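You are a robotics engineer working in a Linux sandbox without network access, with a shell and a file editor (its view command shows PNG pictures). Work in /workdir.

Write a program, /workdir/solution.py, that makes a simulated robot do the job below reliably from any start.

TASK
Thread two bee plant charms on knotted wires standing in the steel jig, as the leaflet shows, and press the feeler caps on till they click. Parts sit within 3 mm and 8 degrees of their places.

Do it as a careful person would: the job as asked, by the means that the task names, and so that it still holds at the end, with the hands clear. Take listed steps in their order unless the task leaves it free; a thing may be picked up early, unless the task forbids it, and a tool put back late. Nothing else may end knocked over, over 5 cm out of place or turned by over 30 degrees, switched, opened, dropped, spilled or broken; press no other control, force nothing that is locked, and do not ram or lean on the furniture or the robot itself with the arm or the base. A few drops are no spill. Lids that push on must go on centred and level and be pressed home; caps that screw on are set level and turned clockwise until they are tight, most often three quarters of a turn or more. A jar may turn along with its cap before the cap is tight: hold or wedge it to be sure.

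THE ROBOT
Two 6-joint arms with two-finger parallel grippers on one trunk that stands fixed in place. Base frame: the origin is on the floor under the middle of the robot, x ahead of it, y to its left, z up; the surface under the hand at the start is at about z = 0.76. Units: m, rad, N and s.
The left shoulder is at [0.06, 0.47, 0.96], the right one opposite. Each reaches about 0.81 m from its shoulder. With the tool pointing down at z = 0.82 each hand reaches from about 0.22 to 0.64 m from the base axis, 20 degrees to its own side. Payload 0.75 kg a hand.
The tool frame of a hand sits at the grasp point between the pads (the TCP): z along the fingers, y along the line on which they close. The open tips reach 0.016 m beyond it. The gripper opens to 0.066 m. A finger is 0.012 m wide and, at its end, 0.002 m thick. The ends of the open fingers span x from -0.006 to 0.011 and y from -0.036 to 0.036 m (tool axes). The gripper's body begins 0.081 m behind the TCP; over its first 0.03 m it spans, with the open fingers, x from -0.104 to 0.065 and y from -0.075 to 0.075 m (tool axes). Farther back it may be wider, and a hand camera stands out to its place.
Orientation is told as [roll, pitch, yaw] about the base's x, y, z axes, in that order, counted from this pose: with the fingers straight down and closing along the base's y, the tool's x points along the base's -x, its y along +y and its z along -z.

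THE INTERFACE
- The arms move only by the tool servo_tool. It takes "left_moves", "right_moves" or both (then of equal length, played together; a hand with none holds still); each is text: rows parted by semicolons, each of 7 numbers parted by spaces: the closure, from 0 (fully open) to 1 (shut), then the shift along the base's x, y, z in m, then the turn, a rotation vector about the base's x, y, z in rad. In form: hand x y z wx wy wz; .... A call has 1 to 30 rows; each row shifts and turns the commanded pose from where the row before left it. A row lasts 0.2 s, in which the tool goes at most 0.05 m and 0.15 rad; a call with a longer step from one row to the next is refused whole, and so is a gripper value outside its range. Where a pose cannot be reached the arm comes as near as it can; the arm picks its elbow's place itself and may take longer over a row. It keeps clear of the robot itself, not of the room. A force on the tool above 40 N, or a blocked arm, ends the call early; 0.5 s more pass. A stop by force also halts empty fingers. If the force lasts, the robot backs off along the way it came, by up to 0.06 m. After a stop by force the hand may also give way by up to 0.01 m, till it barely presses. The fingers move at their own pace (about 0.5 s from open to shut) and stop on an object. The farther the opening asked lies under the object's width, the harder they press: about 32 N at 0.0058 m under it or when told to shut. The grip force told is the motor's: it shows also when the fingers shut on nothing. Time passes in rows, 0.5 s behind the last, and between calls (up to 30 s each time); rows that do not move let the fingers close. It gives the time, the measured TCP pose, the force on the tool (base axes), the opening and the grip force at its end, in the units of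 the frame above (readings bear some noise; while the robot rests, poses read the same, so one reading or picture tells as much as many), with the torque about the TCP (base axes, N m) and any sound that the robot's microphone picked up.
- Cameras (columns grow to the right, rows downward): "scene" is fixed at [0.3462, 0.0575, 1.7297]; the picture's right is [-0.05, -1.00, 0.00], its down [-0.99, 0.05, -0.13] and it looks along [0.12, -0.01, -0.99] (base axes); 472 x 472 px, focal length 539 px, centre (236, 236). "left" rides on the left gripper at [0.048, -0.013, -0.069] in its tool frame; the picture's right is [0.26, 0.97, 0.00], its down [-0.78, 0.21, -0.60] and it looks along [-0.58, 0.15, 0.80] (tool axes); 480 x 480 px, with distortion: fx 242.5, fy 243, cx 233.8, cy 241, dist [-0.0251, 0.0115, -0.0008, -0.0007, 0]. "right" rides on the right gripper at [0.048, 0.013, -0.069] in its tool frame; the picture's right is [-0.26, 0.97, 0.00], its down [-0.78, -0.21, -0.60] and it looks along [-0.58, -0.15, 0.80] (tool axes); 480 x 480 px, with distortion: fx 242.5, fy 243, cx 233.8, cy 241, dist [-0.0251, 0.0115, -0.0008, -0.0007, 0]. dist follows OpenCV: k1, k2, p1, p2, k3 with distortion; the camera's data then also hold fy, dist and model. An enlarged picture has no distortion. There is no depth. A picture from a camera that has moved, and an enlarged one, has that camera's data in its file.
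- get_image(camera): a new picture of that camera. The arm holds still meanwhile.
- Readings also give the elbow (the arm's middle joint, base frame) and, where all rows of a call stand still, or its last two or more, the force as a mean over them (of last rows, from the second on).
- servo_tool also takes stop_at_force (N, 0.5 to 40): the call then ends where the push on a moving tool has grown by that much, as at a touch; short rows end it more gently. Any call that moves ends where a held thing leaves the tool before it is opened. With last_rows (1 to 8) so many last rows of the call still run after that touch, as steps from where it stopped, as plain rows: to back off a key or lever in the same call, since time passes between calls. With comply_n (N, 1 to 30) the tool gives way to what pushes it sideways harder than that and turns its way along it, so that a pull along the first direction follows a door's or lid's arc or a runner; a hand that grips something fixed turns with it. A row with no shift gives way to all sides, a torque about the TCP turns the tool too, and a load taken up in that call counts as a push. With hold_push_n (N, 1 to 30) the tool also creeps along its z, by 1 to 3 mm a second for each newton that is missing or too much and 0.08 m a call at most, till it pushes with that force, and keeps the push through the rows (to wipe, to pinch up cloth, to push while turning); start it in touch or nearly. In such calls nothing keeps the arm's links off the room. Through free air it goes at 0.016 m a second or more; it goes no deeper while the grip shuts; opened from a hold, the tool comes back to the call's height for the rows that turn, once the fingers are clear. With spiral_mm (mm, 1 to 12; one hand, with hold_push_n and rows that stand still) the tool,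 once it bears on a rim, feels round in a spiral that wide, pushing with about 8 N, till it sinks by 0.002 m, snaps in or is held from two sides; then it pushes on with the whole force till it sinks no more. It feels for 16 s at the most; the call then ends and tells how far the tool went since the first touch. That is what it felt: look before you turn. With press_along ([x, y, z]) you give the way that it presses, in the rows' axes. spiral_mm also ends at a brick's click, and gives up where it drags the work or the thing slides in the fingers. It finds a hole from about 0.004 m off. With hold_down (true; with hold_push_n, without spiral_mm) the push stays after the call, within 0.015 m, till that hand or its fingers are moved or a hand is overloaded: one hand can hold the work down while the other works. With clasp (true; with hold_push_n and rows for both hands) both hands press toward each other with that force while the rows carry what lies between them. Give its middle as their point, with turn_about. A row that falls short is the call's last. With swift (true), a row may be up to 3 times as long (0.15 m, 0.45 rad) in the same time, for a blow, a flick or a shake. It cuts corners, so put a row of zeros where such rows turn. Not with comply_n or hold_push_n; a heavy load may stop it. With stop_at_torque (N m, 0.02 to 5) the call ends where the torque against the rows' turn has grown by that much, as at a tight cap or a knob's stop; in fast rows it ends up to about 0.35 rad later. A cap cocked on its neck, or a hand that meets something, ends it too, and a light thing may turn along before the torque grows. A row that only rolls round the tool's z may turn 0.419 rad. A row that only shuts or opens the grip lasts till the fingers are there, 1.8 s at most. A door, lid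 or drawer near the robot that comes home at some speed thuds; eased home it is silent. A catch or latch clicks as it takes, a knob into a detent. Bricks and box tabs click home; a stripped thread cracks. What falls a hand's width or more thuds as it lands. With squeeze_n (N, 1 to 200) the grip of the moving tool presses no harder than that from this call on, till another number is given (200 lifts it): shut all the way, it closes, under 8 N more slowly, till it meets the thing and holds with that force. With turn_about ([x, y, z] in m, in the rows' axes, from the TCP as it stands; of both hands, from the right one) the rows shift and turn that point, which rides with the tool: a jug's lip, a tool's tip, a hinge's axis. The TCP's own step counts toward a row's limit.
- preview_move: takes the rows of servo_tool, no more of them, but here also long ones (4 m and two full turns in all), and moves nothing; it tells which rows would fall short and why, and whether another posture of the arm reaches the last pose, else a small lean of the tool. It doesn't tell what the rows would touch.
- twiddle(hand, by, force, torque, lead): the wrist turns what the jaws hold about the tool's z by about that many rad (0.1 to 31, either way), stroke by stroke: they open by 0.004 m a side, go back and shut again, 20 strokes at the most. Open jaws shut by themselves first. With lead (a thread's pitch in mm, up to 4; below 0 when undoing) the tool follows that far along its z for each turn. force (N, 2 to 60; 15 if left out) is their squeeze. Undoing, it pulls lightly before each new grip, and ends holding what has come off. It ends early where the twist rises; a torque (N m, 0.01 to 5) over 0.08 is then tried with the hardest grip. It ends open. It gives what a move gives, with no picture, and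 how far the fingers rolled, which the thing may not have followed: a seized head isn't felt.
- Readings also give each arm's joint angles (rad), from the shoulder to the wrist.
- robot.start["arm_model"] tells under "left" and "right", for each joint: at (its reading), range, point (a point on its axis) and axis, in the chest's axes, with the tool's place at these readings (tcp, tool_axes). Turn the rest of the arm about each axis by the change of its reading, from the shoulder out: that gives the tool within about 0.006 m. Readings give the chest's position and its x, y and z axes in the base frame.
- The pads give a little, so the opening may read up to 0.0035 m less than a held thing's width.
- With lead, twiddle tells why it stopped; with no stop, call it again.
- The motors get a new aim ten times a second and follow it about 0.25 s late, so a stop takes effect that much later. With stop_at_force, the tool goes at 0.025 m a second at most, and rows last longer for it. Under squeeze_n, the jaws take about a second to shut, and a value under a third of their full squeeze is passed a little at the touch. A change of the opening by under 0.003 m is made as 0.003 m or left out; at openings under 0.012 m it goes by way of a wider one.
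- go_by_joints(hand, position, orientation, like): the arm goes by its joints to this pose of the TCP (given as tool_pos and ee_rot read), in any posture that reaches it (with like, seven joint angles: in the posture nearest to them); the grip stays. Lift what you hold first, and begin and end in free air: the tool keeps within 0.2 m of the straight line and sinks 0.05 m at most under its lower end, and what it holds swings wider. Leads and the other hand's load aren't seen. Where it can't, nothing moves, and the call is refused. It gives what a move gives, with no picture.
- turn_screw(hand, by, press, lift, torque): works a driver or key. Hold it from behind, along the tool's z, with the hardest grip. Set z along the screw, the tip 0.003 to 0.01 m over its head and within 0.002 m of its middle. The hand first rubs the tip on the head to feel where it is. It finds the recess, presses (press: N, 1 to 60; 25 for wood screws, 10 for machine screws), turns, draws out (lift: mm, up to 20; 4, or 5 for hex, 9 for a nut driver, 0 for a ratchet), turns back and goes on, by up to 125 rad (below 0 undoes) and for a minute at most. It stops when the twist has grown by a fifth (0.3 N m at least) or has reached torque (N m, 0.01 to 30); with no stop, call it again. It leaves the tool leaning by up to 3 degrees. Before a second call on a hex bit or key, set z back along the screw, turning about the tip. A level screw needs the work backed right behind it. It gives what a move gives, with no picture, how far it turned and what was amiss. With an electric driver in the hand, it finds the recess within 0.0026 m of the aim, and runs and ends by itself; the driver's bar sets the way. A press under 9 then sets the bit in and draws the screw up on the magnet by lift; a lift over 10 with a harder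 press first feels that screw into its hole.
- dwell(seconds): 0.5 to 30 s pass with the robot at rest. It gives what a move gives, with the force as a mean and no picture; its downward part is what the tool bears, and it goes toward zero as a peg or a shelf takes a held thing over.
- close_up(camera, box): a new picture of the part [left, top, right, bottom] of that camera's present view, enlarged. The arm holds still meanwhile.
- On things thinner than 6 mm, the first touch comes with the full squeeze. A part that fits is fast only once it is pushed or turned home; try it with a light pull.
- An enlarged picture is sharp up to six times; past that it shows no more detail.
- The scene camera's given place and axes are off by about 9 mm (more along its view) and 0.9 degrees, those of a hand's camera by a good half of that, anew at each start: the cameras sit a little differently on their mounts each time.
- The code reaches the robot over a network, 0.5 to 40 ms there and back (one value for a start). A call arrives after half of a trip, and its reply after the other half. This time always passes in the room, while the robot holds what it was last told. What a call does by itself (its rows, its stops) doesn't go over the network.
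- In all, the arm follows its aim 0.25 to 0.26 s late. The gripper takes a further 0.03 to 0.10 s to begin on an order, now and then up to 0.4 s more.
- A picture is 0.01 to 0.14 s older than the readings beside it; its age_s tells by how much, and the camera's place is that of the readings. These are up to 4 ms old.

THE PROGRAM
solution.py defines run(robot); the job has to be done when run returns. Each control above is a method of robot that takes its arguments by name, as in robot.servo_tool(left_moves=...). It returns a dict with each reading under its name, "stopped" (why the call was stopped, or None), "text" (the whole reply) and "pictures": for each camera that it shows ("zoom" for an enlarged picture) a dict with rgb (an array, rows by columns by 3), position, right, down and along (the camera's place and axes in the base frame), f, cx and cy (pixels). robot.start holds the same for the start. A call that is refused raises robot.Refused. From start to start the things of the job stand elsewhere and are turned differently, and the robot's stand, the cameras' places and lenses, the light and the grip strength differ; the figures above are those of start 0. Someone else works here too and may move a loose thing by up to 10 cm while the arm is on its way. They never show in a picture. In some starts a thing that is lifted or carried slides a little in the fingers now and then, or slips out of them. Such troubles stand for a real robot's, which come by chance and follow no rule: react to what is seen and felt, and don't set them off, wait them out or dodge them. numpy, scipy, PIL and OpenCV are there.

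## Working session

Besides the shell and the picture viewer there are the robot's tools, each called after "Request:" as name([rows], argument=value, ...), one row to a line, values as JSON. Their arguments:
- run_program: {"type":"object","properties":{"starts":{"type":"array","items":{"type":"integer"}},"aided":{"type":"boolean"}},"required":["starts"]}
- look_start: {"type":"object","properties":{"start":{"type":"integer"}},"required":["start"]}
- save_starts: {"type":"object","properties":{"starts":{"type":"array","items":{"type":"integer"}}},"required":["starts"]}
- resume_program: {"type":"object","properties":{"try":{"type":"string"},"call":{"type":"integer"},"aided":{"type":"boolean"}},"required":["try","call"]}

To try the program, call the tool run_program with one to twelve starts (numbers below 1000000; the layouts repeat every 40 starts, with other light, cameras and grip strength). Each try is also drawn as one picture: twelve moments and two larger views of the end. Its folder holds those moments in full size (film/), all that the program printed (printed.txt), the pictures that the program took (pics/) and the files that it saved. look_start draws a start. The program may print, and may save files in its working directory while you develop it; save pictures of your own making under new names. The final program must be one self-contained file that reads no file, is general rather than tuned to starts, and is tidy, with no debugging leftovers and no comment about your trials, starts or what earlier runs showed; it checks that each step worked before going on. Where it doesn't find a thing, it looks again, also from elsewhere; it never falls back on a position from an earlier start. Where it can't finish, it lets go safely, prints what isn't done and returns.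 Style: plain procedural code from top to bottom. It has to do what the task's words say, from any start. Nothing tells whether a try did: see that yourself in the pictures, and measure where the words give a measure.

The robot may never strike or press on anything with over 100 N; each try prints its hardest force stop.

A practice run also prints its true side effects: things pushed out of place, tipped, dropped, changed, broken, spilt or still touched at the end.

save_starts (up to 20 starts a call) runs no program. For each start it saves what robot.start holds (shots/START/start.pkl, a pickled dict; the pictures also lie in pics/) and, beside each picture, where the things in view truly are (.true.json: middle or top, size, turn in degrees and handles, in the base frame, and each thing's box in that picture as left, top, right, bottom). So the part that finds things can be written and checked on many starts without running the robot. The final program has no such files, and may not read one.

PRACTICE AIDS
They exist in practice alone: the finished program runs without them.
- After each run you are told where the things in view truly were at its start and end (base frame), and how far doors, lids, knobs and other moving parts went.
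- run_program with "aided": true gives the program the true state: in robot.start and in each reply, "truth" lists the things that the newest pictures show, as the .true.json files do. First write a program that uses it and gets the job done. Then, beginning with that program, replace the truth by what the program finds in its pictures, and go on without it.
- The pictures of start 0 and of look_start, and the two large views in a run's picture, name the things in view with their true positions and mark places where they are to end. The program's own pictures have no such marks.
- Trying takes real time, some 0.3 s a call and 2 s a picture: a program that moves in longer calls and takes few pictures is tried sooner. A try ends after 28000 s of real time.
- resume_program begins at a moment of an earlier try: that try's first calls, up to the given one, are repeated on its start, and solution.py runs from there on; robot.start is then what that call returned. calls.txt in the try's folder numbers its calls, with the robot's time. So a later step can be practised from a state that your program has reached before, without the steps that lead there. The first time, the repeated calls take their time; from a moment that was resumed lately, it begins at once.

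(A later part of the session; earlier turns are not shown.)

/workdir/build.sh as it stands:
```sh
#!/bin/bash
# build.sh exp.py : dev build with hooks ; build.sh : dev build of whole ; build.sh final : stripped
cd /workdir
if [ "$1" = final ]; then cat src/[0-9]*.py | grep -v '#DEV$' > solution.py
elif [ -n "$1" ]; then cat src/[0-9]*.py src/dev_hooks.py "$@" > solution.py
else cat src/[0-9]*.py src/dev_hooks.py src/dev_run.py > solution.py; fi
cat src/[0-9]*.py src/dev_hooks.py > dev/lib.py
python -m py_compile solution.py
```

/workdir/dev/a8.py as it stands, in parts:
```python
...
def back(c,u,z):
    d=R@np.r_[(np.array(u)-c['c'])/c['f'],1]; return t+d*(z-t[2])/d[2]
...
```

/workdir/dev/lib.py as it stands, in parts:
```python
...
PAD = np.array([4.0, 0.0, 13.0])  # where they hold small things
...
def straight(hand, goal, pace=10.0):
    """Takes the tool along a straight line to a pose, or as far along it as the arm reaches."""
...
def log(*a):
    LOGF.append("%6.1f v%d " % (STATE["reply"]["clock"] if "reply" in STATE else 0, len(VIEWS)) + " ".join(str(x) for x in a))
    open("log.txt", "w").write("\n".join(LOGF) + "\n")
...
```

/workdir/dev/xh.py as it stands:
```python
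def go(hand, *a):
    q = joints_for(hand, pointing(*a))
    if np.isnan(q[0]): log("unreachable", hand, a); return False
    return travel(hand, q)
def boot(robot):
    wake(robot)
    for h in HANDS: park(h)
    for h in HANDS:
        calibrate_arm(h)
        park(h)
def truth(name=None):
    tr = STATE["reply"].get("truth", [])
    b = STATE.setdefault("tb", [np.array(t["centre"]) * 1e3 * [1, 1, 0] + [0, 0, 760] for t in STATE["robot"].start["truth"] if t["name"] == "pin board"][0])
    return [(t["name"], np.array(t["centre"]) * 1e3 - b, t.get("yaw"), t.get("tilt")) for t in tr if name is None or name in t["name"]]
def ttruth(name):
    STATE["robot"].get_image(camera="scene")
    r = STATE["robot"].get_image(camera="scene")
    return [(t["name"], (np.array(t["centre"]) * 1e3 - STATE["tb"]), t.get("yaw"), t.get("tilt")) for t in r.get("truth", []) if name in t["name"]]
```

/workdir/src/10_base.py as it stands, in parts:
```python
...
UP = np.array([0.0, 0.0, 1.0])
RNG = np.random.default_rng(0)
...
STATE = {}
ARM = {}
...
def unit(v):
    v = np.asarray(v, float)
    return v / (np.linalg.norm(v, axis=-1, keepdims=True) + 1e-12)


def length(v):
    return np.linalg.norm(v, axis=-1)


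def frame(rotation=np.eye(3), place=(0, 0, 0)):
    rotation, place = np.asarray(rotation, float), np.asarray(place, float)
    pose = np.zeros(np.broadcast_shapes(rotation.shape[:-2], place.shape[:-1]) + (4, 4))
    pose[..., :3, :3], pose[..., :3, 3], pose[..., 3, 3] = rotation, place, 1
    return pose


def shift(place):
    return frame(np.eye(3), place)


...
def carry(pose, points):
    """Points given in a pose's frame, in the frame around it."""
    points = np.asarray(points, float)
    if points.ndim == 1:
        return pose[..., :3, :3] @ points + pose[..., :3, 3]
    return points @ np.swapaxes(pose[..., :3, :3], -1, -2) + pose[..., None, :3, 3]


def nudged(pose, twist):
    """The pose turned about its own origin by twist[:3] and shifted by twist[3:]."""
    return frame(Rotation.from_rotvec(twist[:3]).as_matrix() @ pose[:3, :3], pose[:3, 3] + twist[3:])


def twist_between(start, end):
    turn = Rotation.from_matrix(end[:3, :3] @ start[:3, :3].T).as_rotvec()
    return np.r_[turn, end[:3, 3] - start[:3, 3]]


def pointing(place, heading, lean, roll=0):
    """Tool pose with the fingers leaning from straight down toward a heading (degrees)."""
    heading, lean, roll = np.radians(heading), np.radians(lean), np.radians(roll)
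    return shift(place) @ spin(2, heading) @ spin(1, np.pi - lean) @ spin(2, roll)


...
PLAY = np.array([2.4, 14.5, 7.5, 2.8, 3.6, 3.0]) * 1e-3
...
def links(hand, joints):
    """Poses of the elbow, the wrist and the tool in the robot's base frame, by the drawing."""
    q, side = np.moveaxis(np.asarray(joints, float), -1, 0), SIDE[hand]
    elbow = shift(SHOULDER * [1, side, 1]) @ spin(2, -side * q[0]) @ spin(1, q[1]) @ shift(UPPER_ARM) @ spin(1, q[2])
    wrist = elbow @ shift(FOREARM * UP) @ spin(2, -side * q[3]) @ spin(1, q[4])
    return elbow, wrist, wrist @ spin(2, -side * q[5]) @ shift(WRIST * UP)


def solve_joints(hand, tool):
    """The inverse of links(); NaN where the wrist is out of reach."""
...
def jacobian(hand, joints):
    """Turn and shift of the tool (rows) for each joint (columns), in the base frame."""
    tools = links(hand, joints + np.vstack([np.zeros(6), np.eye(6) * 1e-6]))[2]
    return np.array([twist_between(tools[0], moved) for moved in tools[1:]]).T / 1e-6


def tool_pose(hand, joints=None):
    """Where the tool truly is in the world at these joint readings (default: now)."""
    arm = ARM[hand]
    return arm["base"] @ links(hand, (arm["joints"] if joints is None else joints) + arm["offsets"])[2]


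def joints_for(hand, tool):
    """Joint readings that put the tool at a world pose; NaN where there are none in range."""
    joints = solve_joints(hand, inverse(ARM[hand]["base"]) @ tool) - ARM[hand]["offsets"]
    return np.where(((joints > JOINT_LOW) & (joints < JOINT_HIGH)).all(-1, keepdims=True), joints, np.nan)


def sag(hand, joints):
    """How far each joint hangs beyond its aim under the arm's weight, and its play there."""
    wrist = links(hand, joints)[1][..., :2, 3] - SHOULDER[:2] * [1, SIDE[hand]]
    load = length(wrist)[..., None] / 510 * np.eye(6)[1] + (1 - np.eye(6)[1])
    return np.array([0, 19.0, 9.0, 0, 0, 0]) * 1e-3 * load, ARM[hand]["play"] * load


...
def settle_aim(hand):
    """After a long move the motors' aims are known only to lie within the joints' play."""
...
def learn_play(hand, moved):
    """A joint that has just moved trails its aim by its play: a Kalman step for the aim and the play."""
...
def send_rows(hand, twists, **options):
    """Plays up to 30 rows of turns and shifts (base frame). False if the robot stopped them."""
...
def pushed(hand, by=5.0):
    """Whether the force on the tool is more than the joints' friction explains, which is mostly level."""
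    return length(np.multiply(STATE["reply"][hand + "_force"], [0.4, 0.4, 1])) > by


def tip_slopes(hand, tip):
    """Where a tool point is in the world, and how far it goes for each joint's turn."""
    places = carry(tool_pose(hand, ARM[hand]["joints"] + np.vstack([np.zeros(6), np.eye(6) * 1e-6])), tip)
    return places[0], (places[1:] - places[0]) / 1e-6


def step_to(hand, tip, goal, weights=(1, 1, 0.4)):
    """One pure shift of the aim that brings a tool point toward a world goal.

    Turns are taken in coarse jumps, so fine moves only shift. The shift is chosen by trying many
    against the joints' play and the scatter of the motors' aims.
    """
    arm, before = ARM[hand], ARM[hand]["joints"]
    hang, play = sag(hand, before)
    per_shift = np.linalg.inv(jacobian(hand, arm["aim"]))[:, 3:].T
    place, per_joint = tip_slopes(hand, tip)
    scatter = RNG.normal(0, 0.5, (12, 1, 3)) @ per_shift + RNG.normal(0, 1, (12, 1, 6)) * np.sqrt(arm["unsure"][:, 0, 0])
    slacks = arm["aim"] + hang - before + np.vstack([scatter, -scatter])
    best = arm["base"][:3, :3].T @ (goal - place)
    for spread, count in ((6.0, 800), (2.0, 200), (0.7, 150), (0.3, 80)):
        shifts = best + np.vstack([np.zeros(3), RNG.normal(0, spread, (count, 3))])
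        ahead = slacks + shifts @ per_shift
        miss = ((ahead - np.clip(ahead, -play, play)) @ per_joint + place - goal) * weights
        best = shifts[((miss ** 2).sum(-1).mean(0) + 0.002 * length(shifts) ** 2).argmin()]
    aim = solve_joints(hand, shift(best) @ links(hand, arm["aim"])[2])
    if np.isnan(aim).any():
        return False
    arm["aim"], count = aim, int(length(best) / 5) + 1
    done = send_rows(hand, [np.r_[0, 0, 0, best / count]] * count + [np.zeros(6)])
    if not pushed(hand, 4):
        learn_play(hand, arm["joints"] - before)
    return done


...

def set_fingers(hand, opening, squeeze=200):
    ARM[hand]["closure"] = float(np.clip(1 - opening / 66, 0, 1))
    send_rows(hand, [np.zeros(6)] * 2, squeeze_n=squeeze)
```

View /workdir/dev/m.png

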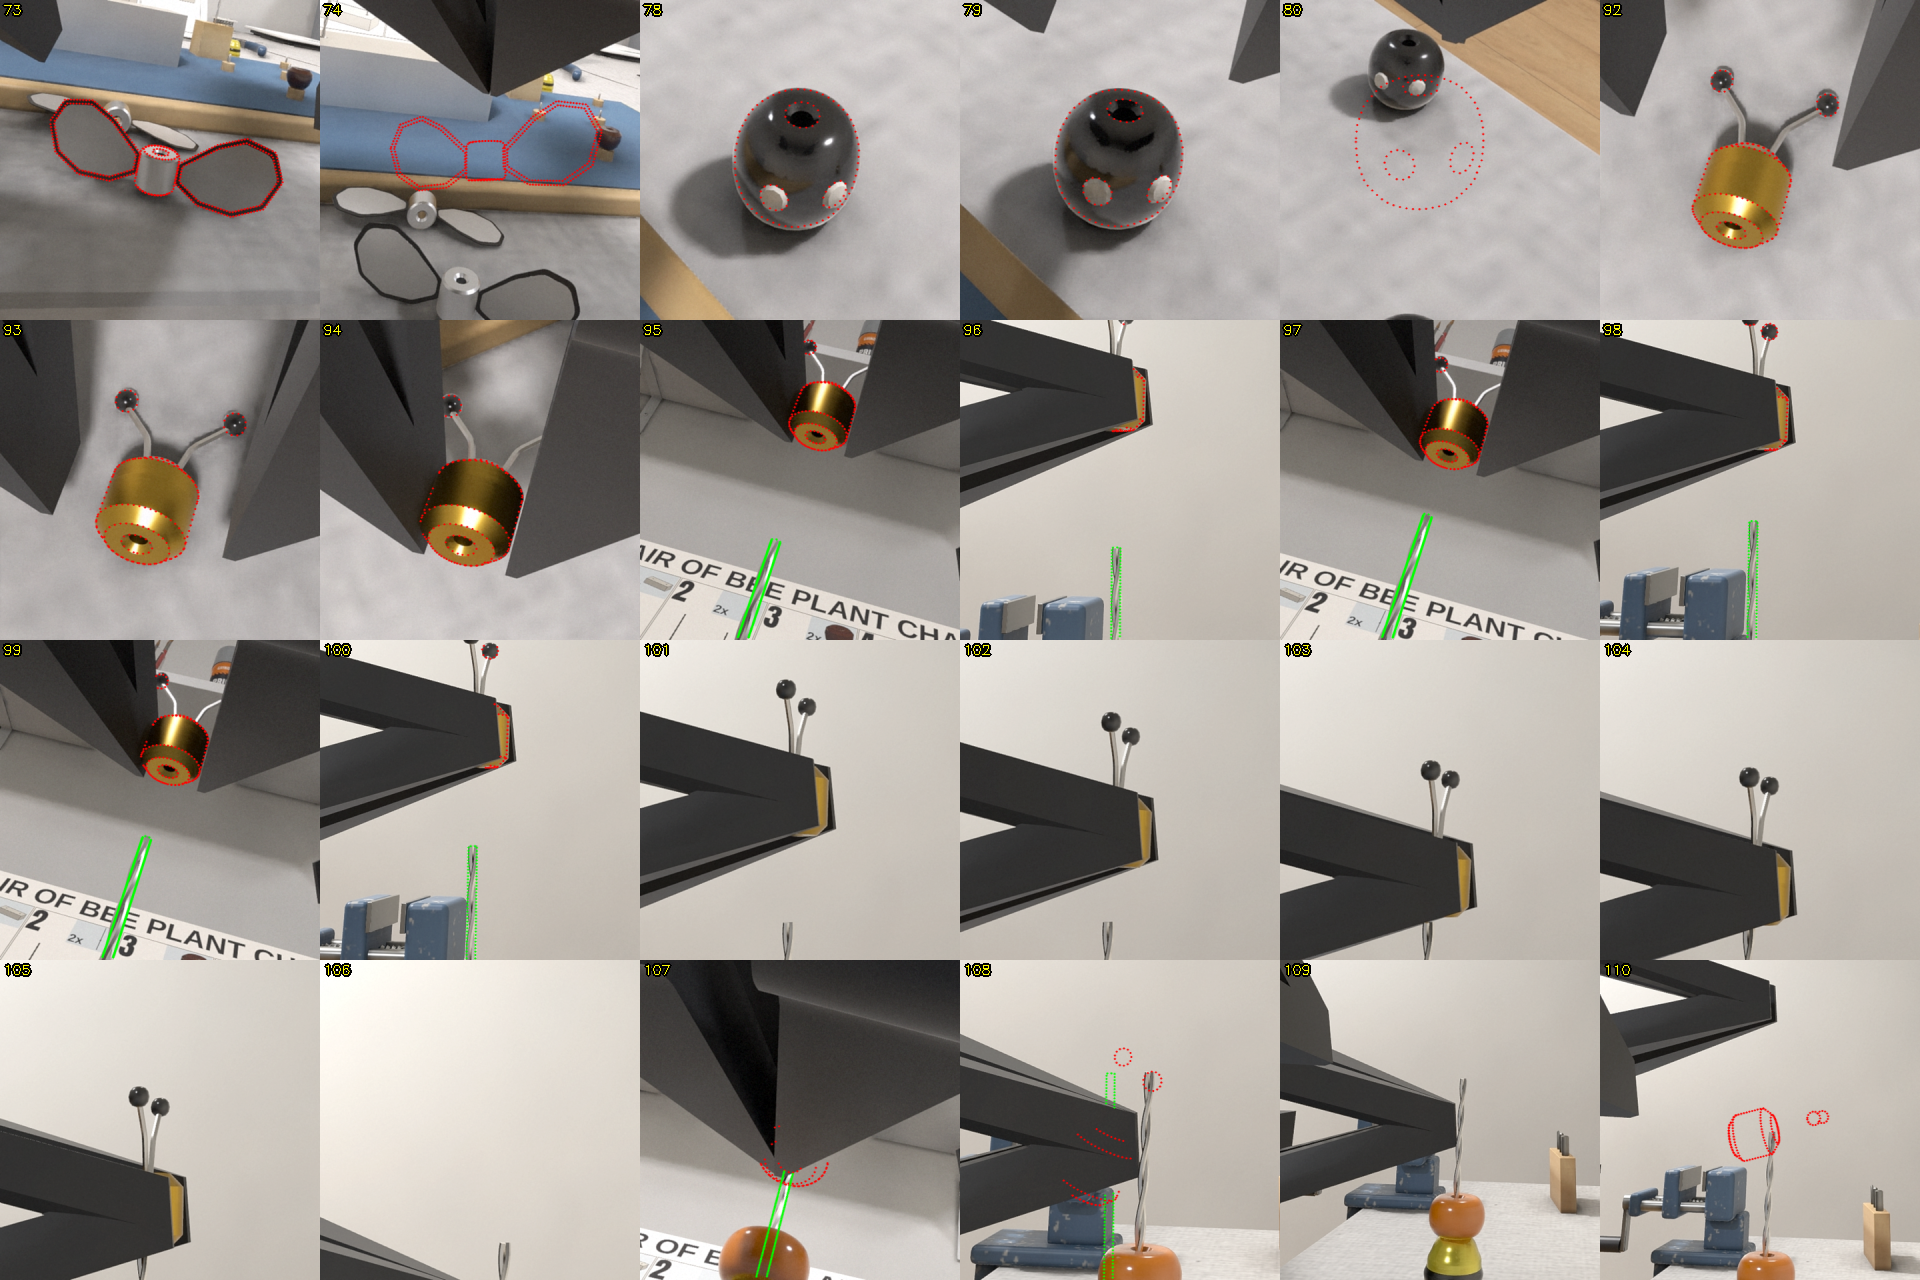

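```bash
cd /workdir; python - <<'E'
p='src/10_base.py'; s=open(p).read()
a=s.index('def step_to('); b=s.index('def set_fingers(')
s=s[:a]+'''def step_to(hand, tip, goal, heading):
    """One pure shift of the aim that brings a tool point on along a heading, toward a world goal.

    Turns are taken in coarse jumps, so fine moves only shift. The shift is chosen by trying many
    against the joints' play and the scatter of the motors' aims.
    """
    arm, before = ARM[hand], ARM[hand]["joints"]
    hang, play = sag(hand, before)
    per_shift = arm["base"][:3, :3] @ np.linalg.inv(jacobian(hand, arm["aim"]))[:, 3:].T
    place, per_joint = tip_slopes(hand, tip)
    scatter = RNG.normal(0, 0.5, (12, 1, 3)) @ per_shift + RNG.normal(0, 1, (12, 1, 6)) * np.sqrt(arm["unsure"][:, 0, 0])
    slacks = arm["aim"] + hang - before + np.vstack([scatter, -scatter])
    best, least = goal - place, 0.8 * (goal - place) @ heading
    for spread, count in ((4.0, 500), (1.5, 200), (0.6, 150), (0.25, 80)):
        shifts = best + np.vstack([np.zeros(3), RNG.normal(0, spread, (count, 3))])
        shifts += np.outer(np.maximum(least - shifts @ heading, 0), heading)
        ahead = slacks + shifts @ per_shift
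        miss = (ahead - np.clip(ahead, -play, play)) @ per_joint + place - goal
        cost = (miss ** 2).sum(-1) - 0.5 * miss[..., 2] ** 2 - 0.4 * (miss @ heading) ** 2
        best = shifts[(cost.mean(0) + 0.002 * length(shifts) ** 2).argmin()]
    best = best @ arm["base"][:3, :3]
    aim = solve_joints(hand, shift(best) @ links(hand, arm["aim"])[2])
    if np.isnan(aim).any():
        return False
    arm["aim"], count = aim, int(length(best) / 5) + 1
    done = send_rows(hand, [np.r_[0, 0, 0, best / count]] * count + [np.zeros(6)])
    if not pushed(hand, 4):
        learn_play(hand, arm["joints"] - before)
    return done


def glide(hand, tip, goal, stride=4.0, within=1.0, heading=None):
    """Brings a tool point to a world goal in small steps that never turn back. False if it is held up.

    It comes along the given heading, or else straight from where it is.
    """
    heading = unit(goal - carry(tool_pose(hand), tip) if heading is None else heading)
    for _ in range(int(length(goal - carry(tool_pose(hand), tip)) / stride) + 14):
        left = (goal - carry(tool_pose(hand), tip)) @ heading
        log("    glide", carry(tool_pose(hand), tip) - goal + left * heading, round(left, 1), STATE["reply"][hand + "_force"])  #DEV
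        if left < within:
            return True
        ahead = goal - heading * (left - left / np.ceil(left / stride))
        if not step_to(hand, tip, ahead, heading) or pushed(hand):
            break
    return (goal - carry(tool_pose(hand), tip)) @ heading < within


'''+s[b:]
open(p,'w').write(s)
E
./build.sh dev/xh.py dev/x5.py; cd dev; cat > sim.py <<'E'
import lib
from lib import *
import sys
R=np.random.default_rng(1); TR={}
def fake(hand,twists,**o):
    t=TR[hand]
    for r in list(twists)+[np.zeros(6)]*2:
        t['C']=nudged(t['C'],r); e=twist_between(t['Cd'],t['C'])
        t['Cd']=frame(t['C'][:3,:3] if length(e[:3])>0.011 else t['Cd'][:3,:3],t['C'][:3,3])
        t['n']=0.75*t['n']+R.normal(0,t['jit']*0.66,3)
        a=solve_joints(hand,shift(t['n'])@t['Cd']); hang,pl=sag(hand,t['q']); pl=pl/ARM[hand]['play']*t['play']
        t['q']=np.clip(t['q'],a+hang-pl,a+hang+pl)
    ARM[hand]['joints']=t['q']+R.normal(0,0.2e-3,6); TR['n']+=1; TR['path'].append(carry(tool_pose(hand,t['q']),PAD)); return True
lib.send_rows=fake; lib.log=lambda *a:None; STATE['reply']={'left_force':[0,0,0]}
def trial(pose,dest):
    h='left'; ARM[h]=dict(base=shift([-495,R.choice([-50,0,50]),-760]),offsets=np.zeros(6),play=PLAY.copy(),unsure=np.array([np.diag([0,(s*p)**2]) for p,s in zip(PLAY,(0.3,.1,.1,.2,.15,.2))]))
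    q=joints_for(h,pose)
    if np.isnan(q[0]): return None
    TR.update(n=0,path=[]); TR[h]=dict(q=q.copy(),play=PLAY*np.r_[R.uniform(.7,1.45),R.uniform(.85,1.15,5)],n=np.zeros(3),jit=R.uniform(.35,.7))
    ARM[h]['joints']=q.copy(); a=q-sag(h,q)[0]+R.choice([-1,1],6)*TR[h]['play']*0.9; TR[h]['C']=TR[h]['Cd']=links(h,a)[2]; ARM[h]['aim']=a+R.normal(0,2e-3,6); settle_aim(h)
    top=carry(pose,PAD)-[*R.normal(0,2,2),22]
    straight(h,shift(top+14*UP-carry(pose,PAD))@pose); n0=TR['n']
    glide(h,PAD,top+6*UP,3,1.5,-UP); z1=TR['path'][-1][2]-top[2]; top=top+[*R.normal(0,0.4,2),0]; n1=TR['n']
    ok=glide(h,PAD,top-6*UP,dest,1.5,-UP); P=np.array(TR['path'][n1-1:])-top; z=np.minimum.accumulate(P[:,2])
    lat=length([np.interp(0.5,-z,P[:,0]),np.interp(0.5,-z,P[:,1])])
    return lat,z1,P[-1,2],n1-n0,TR['n']-n1,ok,length(P[2:,:2]).max()
for stride in map(float,sys.argv[1:]):
    O=[]
    while len(O)<120:
        r=trial(pointing((10,R.choice([-35,35]),165),R.uniform(-100,-10),R.uniform(30,70)),stride)
        if r: O.append(r)
    O=np.array(O,float); print(stride,'lat',np.percentile(O[:,0],[50,80,95,100]),'z1',np.percentile(O[:,1],[0,5,50,95]),'zend',np.percentile(O[:,2],[0,5,50,95,100]),'steps',O[:,3:5].mean(0),'ok',O[:,5].mean(),'max',np.percentile(O[:,6],[50,95,100]))
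E
OMP_NUM_THREADS=1 python sim.py 1.5 2.5 4
```

```text
1.5 lat [0.65 1.05 1.45 2.29] z1 [-1.92  3.83  5.89  7.26] zend [-8.35 -7.45 -5.31 -4.44 -4.25] steps [3.64 8.52] ok 1.0 max [1.18 2.36 3.3 ]
2.5 lat [0.7  1.08 1.54 2.41] z1 [0.14 3.86 6.19 7.31] zend [-9.54 -7.54 -5.53 -4.48 -4.3 ] steps [2.99 5.99] ok 1.0 max [1.15 2.1  2.83]
4.0 lat [0.7  1.18 1.57 2.59] z1 [1.91 4.11 6.26 7.35] zend [-10.28  -7.76  -5.86  -4.53  -4.38] steps [3.37 4.14] ok 1.0 max [1.   1.95 3.39]
```

```bash
cd /workdir; ls; ls src dev; wc -l src/*.py; cat build.sh
```

```text
__pycache__
build.sh
dev
pics
runs
shots
solution.py
src
start0
dev:
a10.py
a11.py
a12.py
a13.py
a14.py
a3.py
a4.py
a5.py
a6.py
a7.py
a8.py
a9.py
b1.py
b10.py
b11.py
b2.py
b3.py
b4.py
b5.py
b6.py
b7.py
b8.py
b9.py
base0.py
c1.py
c10.py
c11.py
c2.py
c3.py
c4.py
c5.py
c6.py
c7.py
c8.py
c9.py
d1.py
d10.py
d2.py
d3.py
d4.py
d5.py
d6.py
d7.py
d8.py
d9.py
dv.py
dv2.py
e1.py
e2.py
e3.py
e4.py
e5.py
e6.py
e7.py
e8.py
e9.py
fits_body.pkl
fits_cap.pkl
fits_collar.pkl
fits_head.pkl
fits_tail.pkl
fits_wings.pkl
kin0.py
kin1.py
leaf_l.png
leaf_r.png
lib.py
lib0.py
m.png
m1.png
m2.png
m_body.png
m_collar.png
m_head.png
m_tail.png
mont.py
o1
o2
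ov.py
ov0.png
ov1.png
plot.py
pnp.pkl
sim.py
v0.py
x1.py
x2.py
x3.py
x4.py
x5.py
x6.py
x7.py
x8.py
xh.py

src:
10_base.py
15_room.py
20_camera.py
25_shapes.py
30_fit.py
40_grips.py
50_handle.py
dev_hooks.py
  305 src/10_base.py
  139 src/15_room.py
  275 src/20_camera.py
  123 src/25_shapes.py
  171 src/30_fit.py
   73 src/40_grips.py
  233 src/50_handle.py
   26 src/dev_hooks.py
 1345 total
#!/bin/bash
# build.sh exp.py : dev build with hooks ; build.sh : dev build of whole ; build.sh final : stripped
cd /workdir
if [ "$1" = final ]; then cat src/[0-9]*.py | grep -v '#DEV$' > solution.py
elif [ -n "$1" ]; then cat src/[0-9]*.py src/dev_hooks.py "$@" > solution.py
else cat src/[0-9]*.py src/dev_hooks.py src/dev_run.py > solution.py; fi
cat src/[0-9]*.py src/dev_hooks.py > dev/lib.py
python -m py_compile solution.py
```

```bash
cd /workdir; cat src/10_base.py
```

```text
"""Threads two bee charms on the wires of the jig and presses their caps on.

Lengths are in mm, angles in rad unless a name or comment says degrees. The world frame
lies on the table under the middle of the pin board: x away from the robot, y along the
board, z up. Poses are 4 x 4 matrices.
"""
import cv2
import numpy as np
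from scipy.spatial import ConvexHull
from scipy.spatial.transform import Rotation

HANDS = ("left", "right")
SIDE = {"left": 1, "right": -1}
OTHER = {"left": "right", "right": "left"}
UP = np.array([0.0, 0.0, 1.0])
RNG = np.random.default_rng(0)

# What is known of the robot and the bench; run() fills it.
STATE = {}
ARM = {}


# ---------------------------------------------------------------- geometry

def unit(v):
    v = np.asarray(v, float)
    return v / (np.linalg.norm(v, axis=-1, keepdims=True) + 1e-12)


def length(v):
    return np.linalg.norm(v, axis=-1)


def frame(rotation=np.eye(3), place=(0, 0, 0)):
    rotation, place = np.asarray(rotation, float), np.asarray(place, float)
    pose = np.zeros(np.broadcast_shapes(rotation.shape[:-2], place.shape[:-1]) + (4, 4))
    pose[..., :3, :3], pose[..., :3, 3], pose[..., 3, 3] = rotation, place, 1
    return pose


def shift(place):
    return frame(np.eye(3), place)


def spin(axis, angle):
    """Turn about the x, y or z axis (0, 1, 2)."""
    angle = np.asarray(angle, float)
    pose = np.tile(np.eye(4), angle.shape + (1, 1))
    a, b = (axis + 1) % 3, (axis + 2) % 3
    pose[..., a, a] = pose[..., b, b] = np.cos(angle)
    pose[..., b, a], pose[..., a, b] = np.sin(angle), -np.sin(angle)
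    return pose


def inverse(pose):
    back = np.swapaxes(pose[..., :3, :3], -1, -2)
    return frame(back, -(back @ pose[..., :3, 3:])[..., 0])


def carry(pose, points):
    """Points given in a pose's frame, in the frame around it."""
    points = np.asarray(points, float)
    if points.ndim == 1:
        return pose[..., :3, :3] @ points + pose[..., :3, 3]
    return points @ np.swapaxes(pose[..., :3, :3], -1, -2) + pose[..., None, :3, 3]


def nudged(pose, twist):
    """The pose turned about its own origin by twist[:3] and shifted by twist[3:]."""
    return frame(Rotation.from_rotvec(twist[:3]).as_matrix() @ pose[:3, :3], pose[:3, 3] + twist[3:])


def twist_between(start, end):
    turn = Rotation.from_matrix(end[:3, :3] @ start[:3, :3].T).as_rotvec()
    return np.r_[turn, end[:3, 3] - start[:3, 3]]


def pointing(place, heading, lean, roll=0):
    """Tool pose with the fingers leaning from straight down toward a heading (degrees)."""
    heading, lean, roll = np.radians(heading), np.radians(lean), np.radians(roll)
    return shift(place) @ spin(2, heading) @ spin(1, np.pi - lean) @ spin(2, roll)


# ---------------------------------------------------------------- kinematics

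SHOULDER = np.array([60.0, 470.0, 960.0])
UPPER_ARM = np.array([59.55, 0.0, 300.0])
FOREARM, WRIST = 300.0, 199.8
# The elbow stays bent and the wrist keeps to one side of its straight position.
JOINT_LOW = np.array([-3.0, -1.7, 0.45, -2.95, 0.3, -2.95])
JOINT_HIGH = np.array([3.0, 1.17, 2.9, 2.95, 2.1, 2.95])
# Half the play of each joint: how far its aim can run ahead before friction lets it follow.
PLAY = np.array([2.4, 14.5, 7.5, 2.8, 3.6, 3.0]) * 1e-3
TREMOR = np.array([0.9, 1.3, 2.2, 1.6, 1.3, 2.0]) * 1e-3  # the scatter of the motors' aims
STIFFNESS = np.array([200.0, 260.0, 280.0, 70.0, 125.0, 70.0]) * 1e3  # N mm for each rad


def links(hand, joints):
    """Poses of the elbow, the wrist and the tool in the robot's base frame, by the drawing."""
    q, side = np.moveaxis(np.asarray(joints, float), -1, 0), SIDE[hand]
    elbow = shift(SHOULDER * [1, side, 1]) @ spin(2, -side * q[0]) @ spin(1, q[1]) @ shift(UPPER_ARM) @ spin(1, q[2])
    wrist = elbow @ shift(FOREARM * UP) @ spin(2, -side * q[3]) @ spin(1, q[4])
    return elbow, wrist, wrist @ spin(2, -side * q[5]) @ shift(WRIST * UP)


def solve_joints(hand, tool):
    """The inverse of links(); NaN where the wrist is out of reach."""
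    side, upper = SIDE[hand], length(UPPER_ARM)
    wrist = carry(tool, -WRIST * UP) - SHOULDER * [1, side, 1]
    heading = np.arctan2(wrist[..., 1], wrist[..., 0])
    cosine = (length(wrist) ** 2 - upper ** 2 - FOREARM ** 2) / (2 * upper * FOREARM)
    bend = np.arccos(np.where(np.abs(cosine) < 1, cosine, np.nan))
    crank = np.arctan2(UPPER_ARM[0], UPPER_ARM[2])
    lift = (np.arctan2(length(wrist[..., :2]), wrist[..., 2]) - crank
            - np.arctan2(FOREARM * np.sin(bend), upper + FOREARM * cosine))
    m = spin(1, -lift - bend - crank) @ spin(2, -heading) @ tool
    return np.stack([-side * heading, lift, bend + crank, -side * np.arctan2(m[..., 1, 2], m[..., 0, 2]),
                     np.arccos(np.clip(m[..., 2, 2], -1, 1)), -side * np.arctan2(m[..., 2, 1], -m[..., 2, 0])], -1)


def jacobian(hand, joints):
    """Turn and shift of the tool (rows) for each joint (columns), in the base frame."""
    tools = links(hand, joints + np.vstack([np.zeros(6), np.eye(6) * 1e-6]))[2]
    return np.array([twist_between(tools[0], moved) for moved in tools[1:]]).T / 1e-6


def tool_pose(hand, joints=None):
    """Where the tool truly is in the world at these joint readings (default: now)."""
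    arm = ARM[hand]
    return arm["base"] @ links(hand, (arm["joints"] if joints is None else joints) + arm["offsets"])[2]


def joints_for(hand, tool):
    """Joint readings that put the tool at a world pose; NaN where there are none in range."""
    joints = solve_joints(hand, inverse(ARM[hand]["base"]) @ tool) - ARM[hand]["offsets"]
    return np.where(((joints > JOINT_LOW) & (joints < JOINT_HIGH)).all(-1, keepdims=True), joints, np.nan)


def sag(hand, joints):
    """How far each joint hangs beyond its aim under the arm's weight, and its play there."""
    wrist = links(hand, joints)[1][..., :2, 3] - SHOULDER[:2] * [1, SIDE[hand]]
    load = length(wrist)[..., None] / 510 * np.eye(6)[1] + (1 - np.eye(6)[1])
    return np.array([0, 19.0, 9.0, 0, 0, 0]) * 1e-3 * load, ARM[hand]["play"] * load


# ---------------------------------------------------------------- moving the arms

def take_readings(reply):
    """Merges the joint and tool readings of a reply."""
    STATE["reply"] = reply
    for hand in HANDS:
        arm = ARM[hand]
        joints = np.delete(np.array(reply[hand + "_joint angles"], float), 2)
        read = frame(Rotation.from_euler("xyz", reply[hand + "_ee_rot"]).as_matrix(),
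                     np.array(reply[hand + "_tool_pos"]) * 1e3) @ spin(1, np.pi)
        weight = np.repeat([0.53 / 0.8, 0.53e-3 / 0.12], 3)
        rows = np.vstack([jacobian(hand, joints) * weight[:, None], np.eye(6)])
        gap = twist_between(links(hand, joints)[2], read) * weight
        arm["joints"] = joints + np.linalg.lstsq(rows, np.r_[gap, np.zeros(6)], rcond=None)[0]
        arm["opening"] = reply[hand + "_opening"] * 1e3


def settle_aim(hand):
    """After a long move the motors' aims are known only to lie within the joints' play."""
    arm = ARM[hand]
    hang, play = sag(hand, arm["joints"])
    rest = arm["joints"] - hang
    arm["aim"] = rest + np.clip(arm.get("aim", rest) - rest, -play, play)
    arm["unsure"][:, 0, 0], arm["unsure"][:, 0, 1], arm["unsure"][:, 1, 0] = (0.5 * play + 1e-3) ** 2, 0, 0


def learn_play(hand, moved):
    """A joint that has just moved trails its aim by its play: a Kalman step for the aim and the play."""
    arm = ARM[hand]
    hang, play = sag(hand, arm["joints"])
    slack = arm["aim"] + hang - arm["joints"]
    way = np.where(np.abs(moved) > 1.3e-3, np.sign(moved), np.sign(slack) * (np.abs(slack) > play))
    arm["unsure"][:, 0, 0] += 0.7e-3 ** 2
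    for joint in np.flatnonzero(way):
        row = np.array([1, -way[joint] * play[joint] / arm["play"][joint]])
        spread, surprise = arm["unsure"][joint] @ row, way[joint] * play[joint] - slack[joint]
        variance = row @ spread + TREMOR[joint] ** 2
        gain = spread / variance / (1 + (surprise ** 2 / variance / 7) ** 2)
        arm["aim"][joint] += gain[0] * surprise
        arm["play"][joint] = np.clip(arm["play"][joint] + gain[1] * surprise, 0.6 * PLAY[joint], 1.7 * PLAY[joint])
        arm["unsure"][joint] -= np.outer(gain, spread)


def send_rows(hand, twists, **options):
    """Plays up to 30 rows of turns and shifts (base frame). False if the robot stopped them."""
    text = ";".join("%.4f %.6f %.6f %.6f %.6f %.6f %.6f" % (ARM[hand]["closure"], *row[3:] / 1e3, *row[:3]) for row in twists)
    reply = STATE["robot"].servo_tool(**{hand + "_moves": text}, **options)
    take_readings(reply)
    if reply["stopped"]:
        ARM[hand]["aim"] = ARM[hand]["joints"].copy()
        settle_aim(hand)
    TRACE.append((hand, np.array(twists).sum(0), ARM[hand]["aim"].copy(), ARM[hand]["joints"], reply["clock"], reply["stopped"], np.r_[reply[hand + "_force"], reply[hand + "_torque"]], ARM[hand]["opening"], reply[hand + "_finger_force"]))  #DEV
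    note(hand, reply)  #DEV
    return not reply["stopped"]


def send_aims(hand, aims):
    """Takes the motors' aims through these joint angles, one row for each."""
    tools = links(hand, np.vstack([ARM[hand]["aim"], aims]))[2]
    rows = [twist_between(a, b) for a, b in zip(tools, tools[1:])]
    parts = [int(max(length(row[3:]) / 48, length(row[:3]) / 0.145)) + 1 for row in rows]
    ARM[hand]["aim"] = np.array(aims[-1])
    return send_rows(hand, ([row / n for row, n in zip(rows, parts) for _ in range(n)] + [np.zeros(6)])[:30])


def relax(hand):
    """Takes the aims back to where the arm is, so that it no longer presses on anything."""
    rest = ARM[hand]["joints"] - sag(hand, ARM[hand]["joints"])[0]
    send_aims(hand, np.linspace(ARM[hand]["aim"], rest, int(np.abs(rest - ARM[hand]["aim"]).max() / 0.02) + 2)[1:])
    settle_aim(hand)


def follow(hand, corners, pace=30.0):
    """Runs along straight lines in joint space, aiming past sag and play. Pace is in mm a row."""
    arm, path = ARM[hand], [ARM[hand]["joints"]]
    for corner in corners:
        tools = links(hand, np.linspace(path[-1], corner, 9))[2]
        steps = np.array([twist_between(a, b) for a, b in zip(tools, tools[1:])])
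        count = 8 * max(length(steps[:, :3]).max() / 0.1, length(steps[:, 3:]).max() / pace,
                        np.abs(corner - path[-1]).max() / 8 / 0.15)
        path += list(np.linspace(path[-1], corner, int(count) + 2)[1:])
    path = np.array(path)
    hang, play = sag(hand, path[1:])
    aims = path[1:] - hang + play * np.tanh(np.diff(path, axis=0) / 5e-4)
    for first in range(0, len(aims), 24):
        wanted = path[:first + 25][-1]
        done = send_aims(hand, aims[first:first + 24]) and np.abs(arm["joints"] - wanted).max() < 0.06
        if not done and pushed(hand, 7):
            relax(hand)
        settle_aim(hand)
        if not done:
            log("fell short", hand, arm["joints"], wanted, STATE["reply"]["text"][:300])  #DEV
            return False
    return True


def pushed(hand, by=5.0):
    """Whether the force on the tool is more than the joints' friction explains, which is mostly level."""
    return length(np.multiply(STATE["reply"][hand + "_force"], [0.4, 0.4, 1])) > by


def tip_slopes(hand, tip):
    """Where a tool point is in the world, and how far it goes for each joint's turn."""
    places = carry(tool_pose(hand, ARM[hand]["joints"] + np.vstack([np.zeros(6), np.eye(6) * 1e-6])), tip)
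    return places[0], (places[1:] - places[0]) / 1e-6


def step_to(hand, tip, goal, heading):
    """One pure shift of the aim that brings a tool point on along a heading, toward a world goal.

    Turns are taken in coarse jumps, so fine moves only shift. The shift is chosen by trying many
    against the joints' play and the scatter of the motors' aims.
    """
    arm, before = ARM[hand], ARM[hand]["joints"]
    hang, play = sag(hand, before)
    per_shift = arm["base"][:3, :3] @ np.linalg.inv(jacobian(hand, arm["aim"]))[:, 3:].T
    place, per_joint = tip_slopes(hand, tip)
    scatter = RNG.normal(0, 0.5, (12, 1, 3)) @ per_shift + RNG.normal(0, 1, (12, 1, 6)) * np.sqrt(arm["unsure"][:, 0, 0])
    slacks = arm["aim"] + hang - before + np.vstack([scatter, -scatter])
    best, least = goal - place, 0.8 * (goal - place) @ heading
    for spread, count in ((4.0, 500), (1.5, 200), (0.6, 150), (0.25, 80)):
        shifts = best + np.vstack([np.zeros(3), RNG.normal(0, spread, (count, 3))])
        shifts += np.outer(np.maximum(least - shifts @ heading, 0), heading)
        ahead = slacks + shifts @ per_shift
        miss = (ahead - np.clip(ahead, -play, play)) @ per_joint + place - goal
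        cost = (miss ** 2).sum(-1) - 0.5 * miss[..., 2] ** 2 - 0.4 * (miss @ heading) ** 2
        best = shifts[(cost.mean(0) + 0.002 * length(shifts) ** 2).argmin()]
    best = best @ arm["base"][:3, :3]
    aim = solve_joints(hand, shift(best) @ links(hand, arm["aim"])[2])
    if np.isnan(aim).any():
        return False
    arm["aim"], count = aim, int(length(best) / 5) + 1
    done = send_rows(hand, [np.r_[0, 0, 0, best / count]] * count + [np.zeros(6)])
    if not pushed(hand, 4):
        learn_play(hand, arm["joints"] - before)
    return done


def glide(hand, tip, goal, stride=4.0, within=1.0, heading=None):
    """Brings a tool point to a world goal in small steps that never turn back. False if it is held up.

    It comes along the given heading, or else straight from where it is.
    """
    heading = unit(goal - carry(tool_pose(hand), tip) if heading is None else heading)
    for _ in range(int(length(goal - carry(tool_pose(hand), tip)) / stride) + 14):
        left = (goal - carry(tool_pose(hand), tip)) @ heading
        log("    glide", carry(tool_pose(hand), tip) - goal + left * heading, round(left, 1), STATE["reply"][hand + "_force"])  #DEV
        if left < within:
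            return True
        ahead = goal - heading * (left - left / np.ceil(left / stride))
        if not step_to(hand, tip, ahead, heading) or pushed(hand):
            break
    return (goal - carry(tool_pose(hand), tip)) @ heading < within


def set_fingers(hand, opening, squeeze=200):
    ARM[hand]["closure"] = float(np.clip(1 - opening / 66, 0, 1))
    send_rows(hand, [np.zeros(6)] * 2, squeeze_n=squeeze)
```

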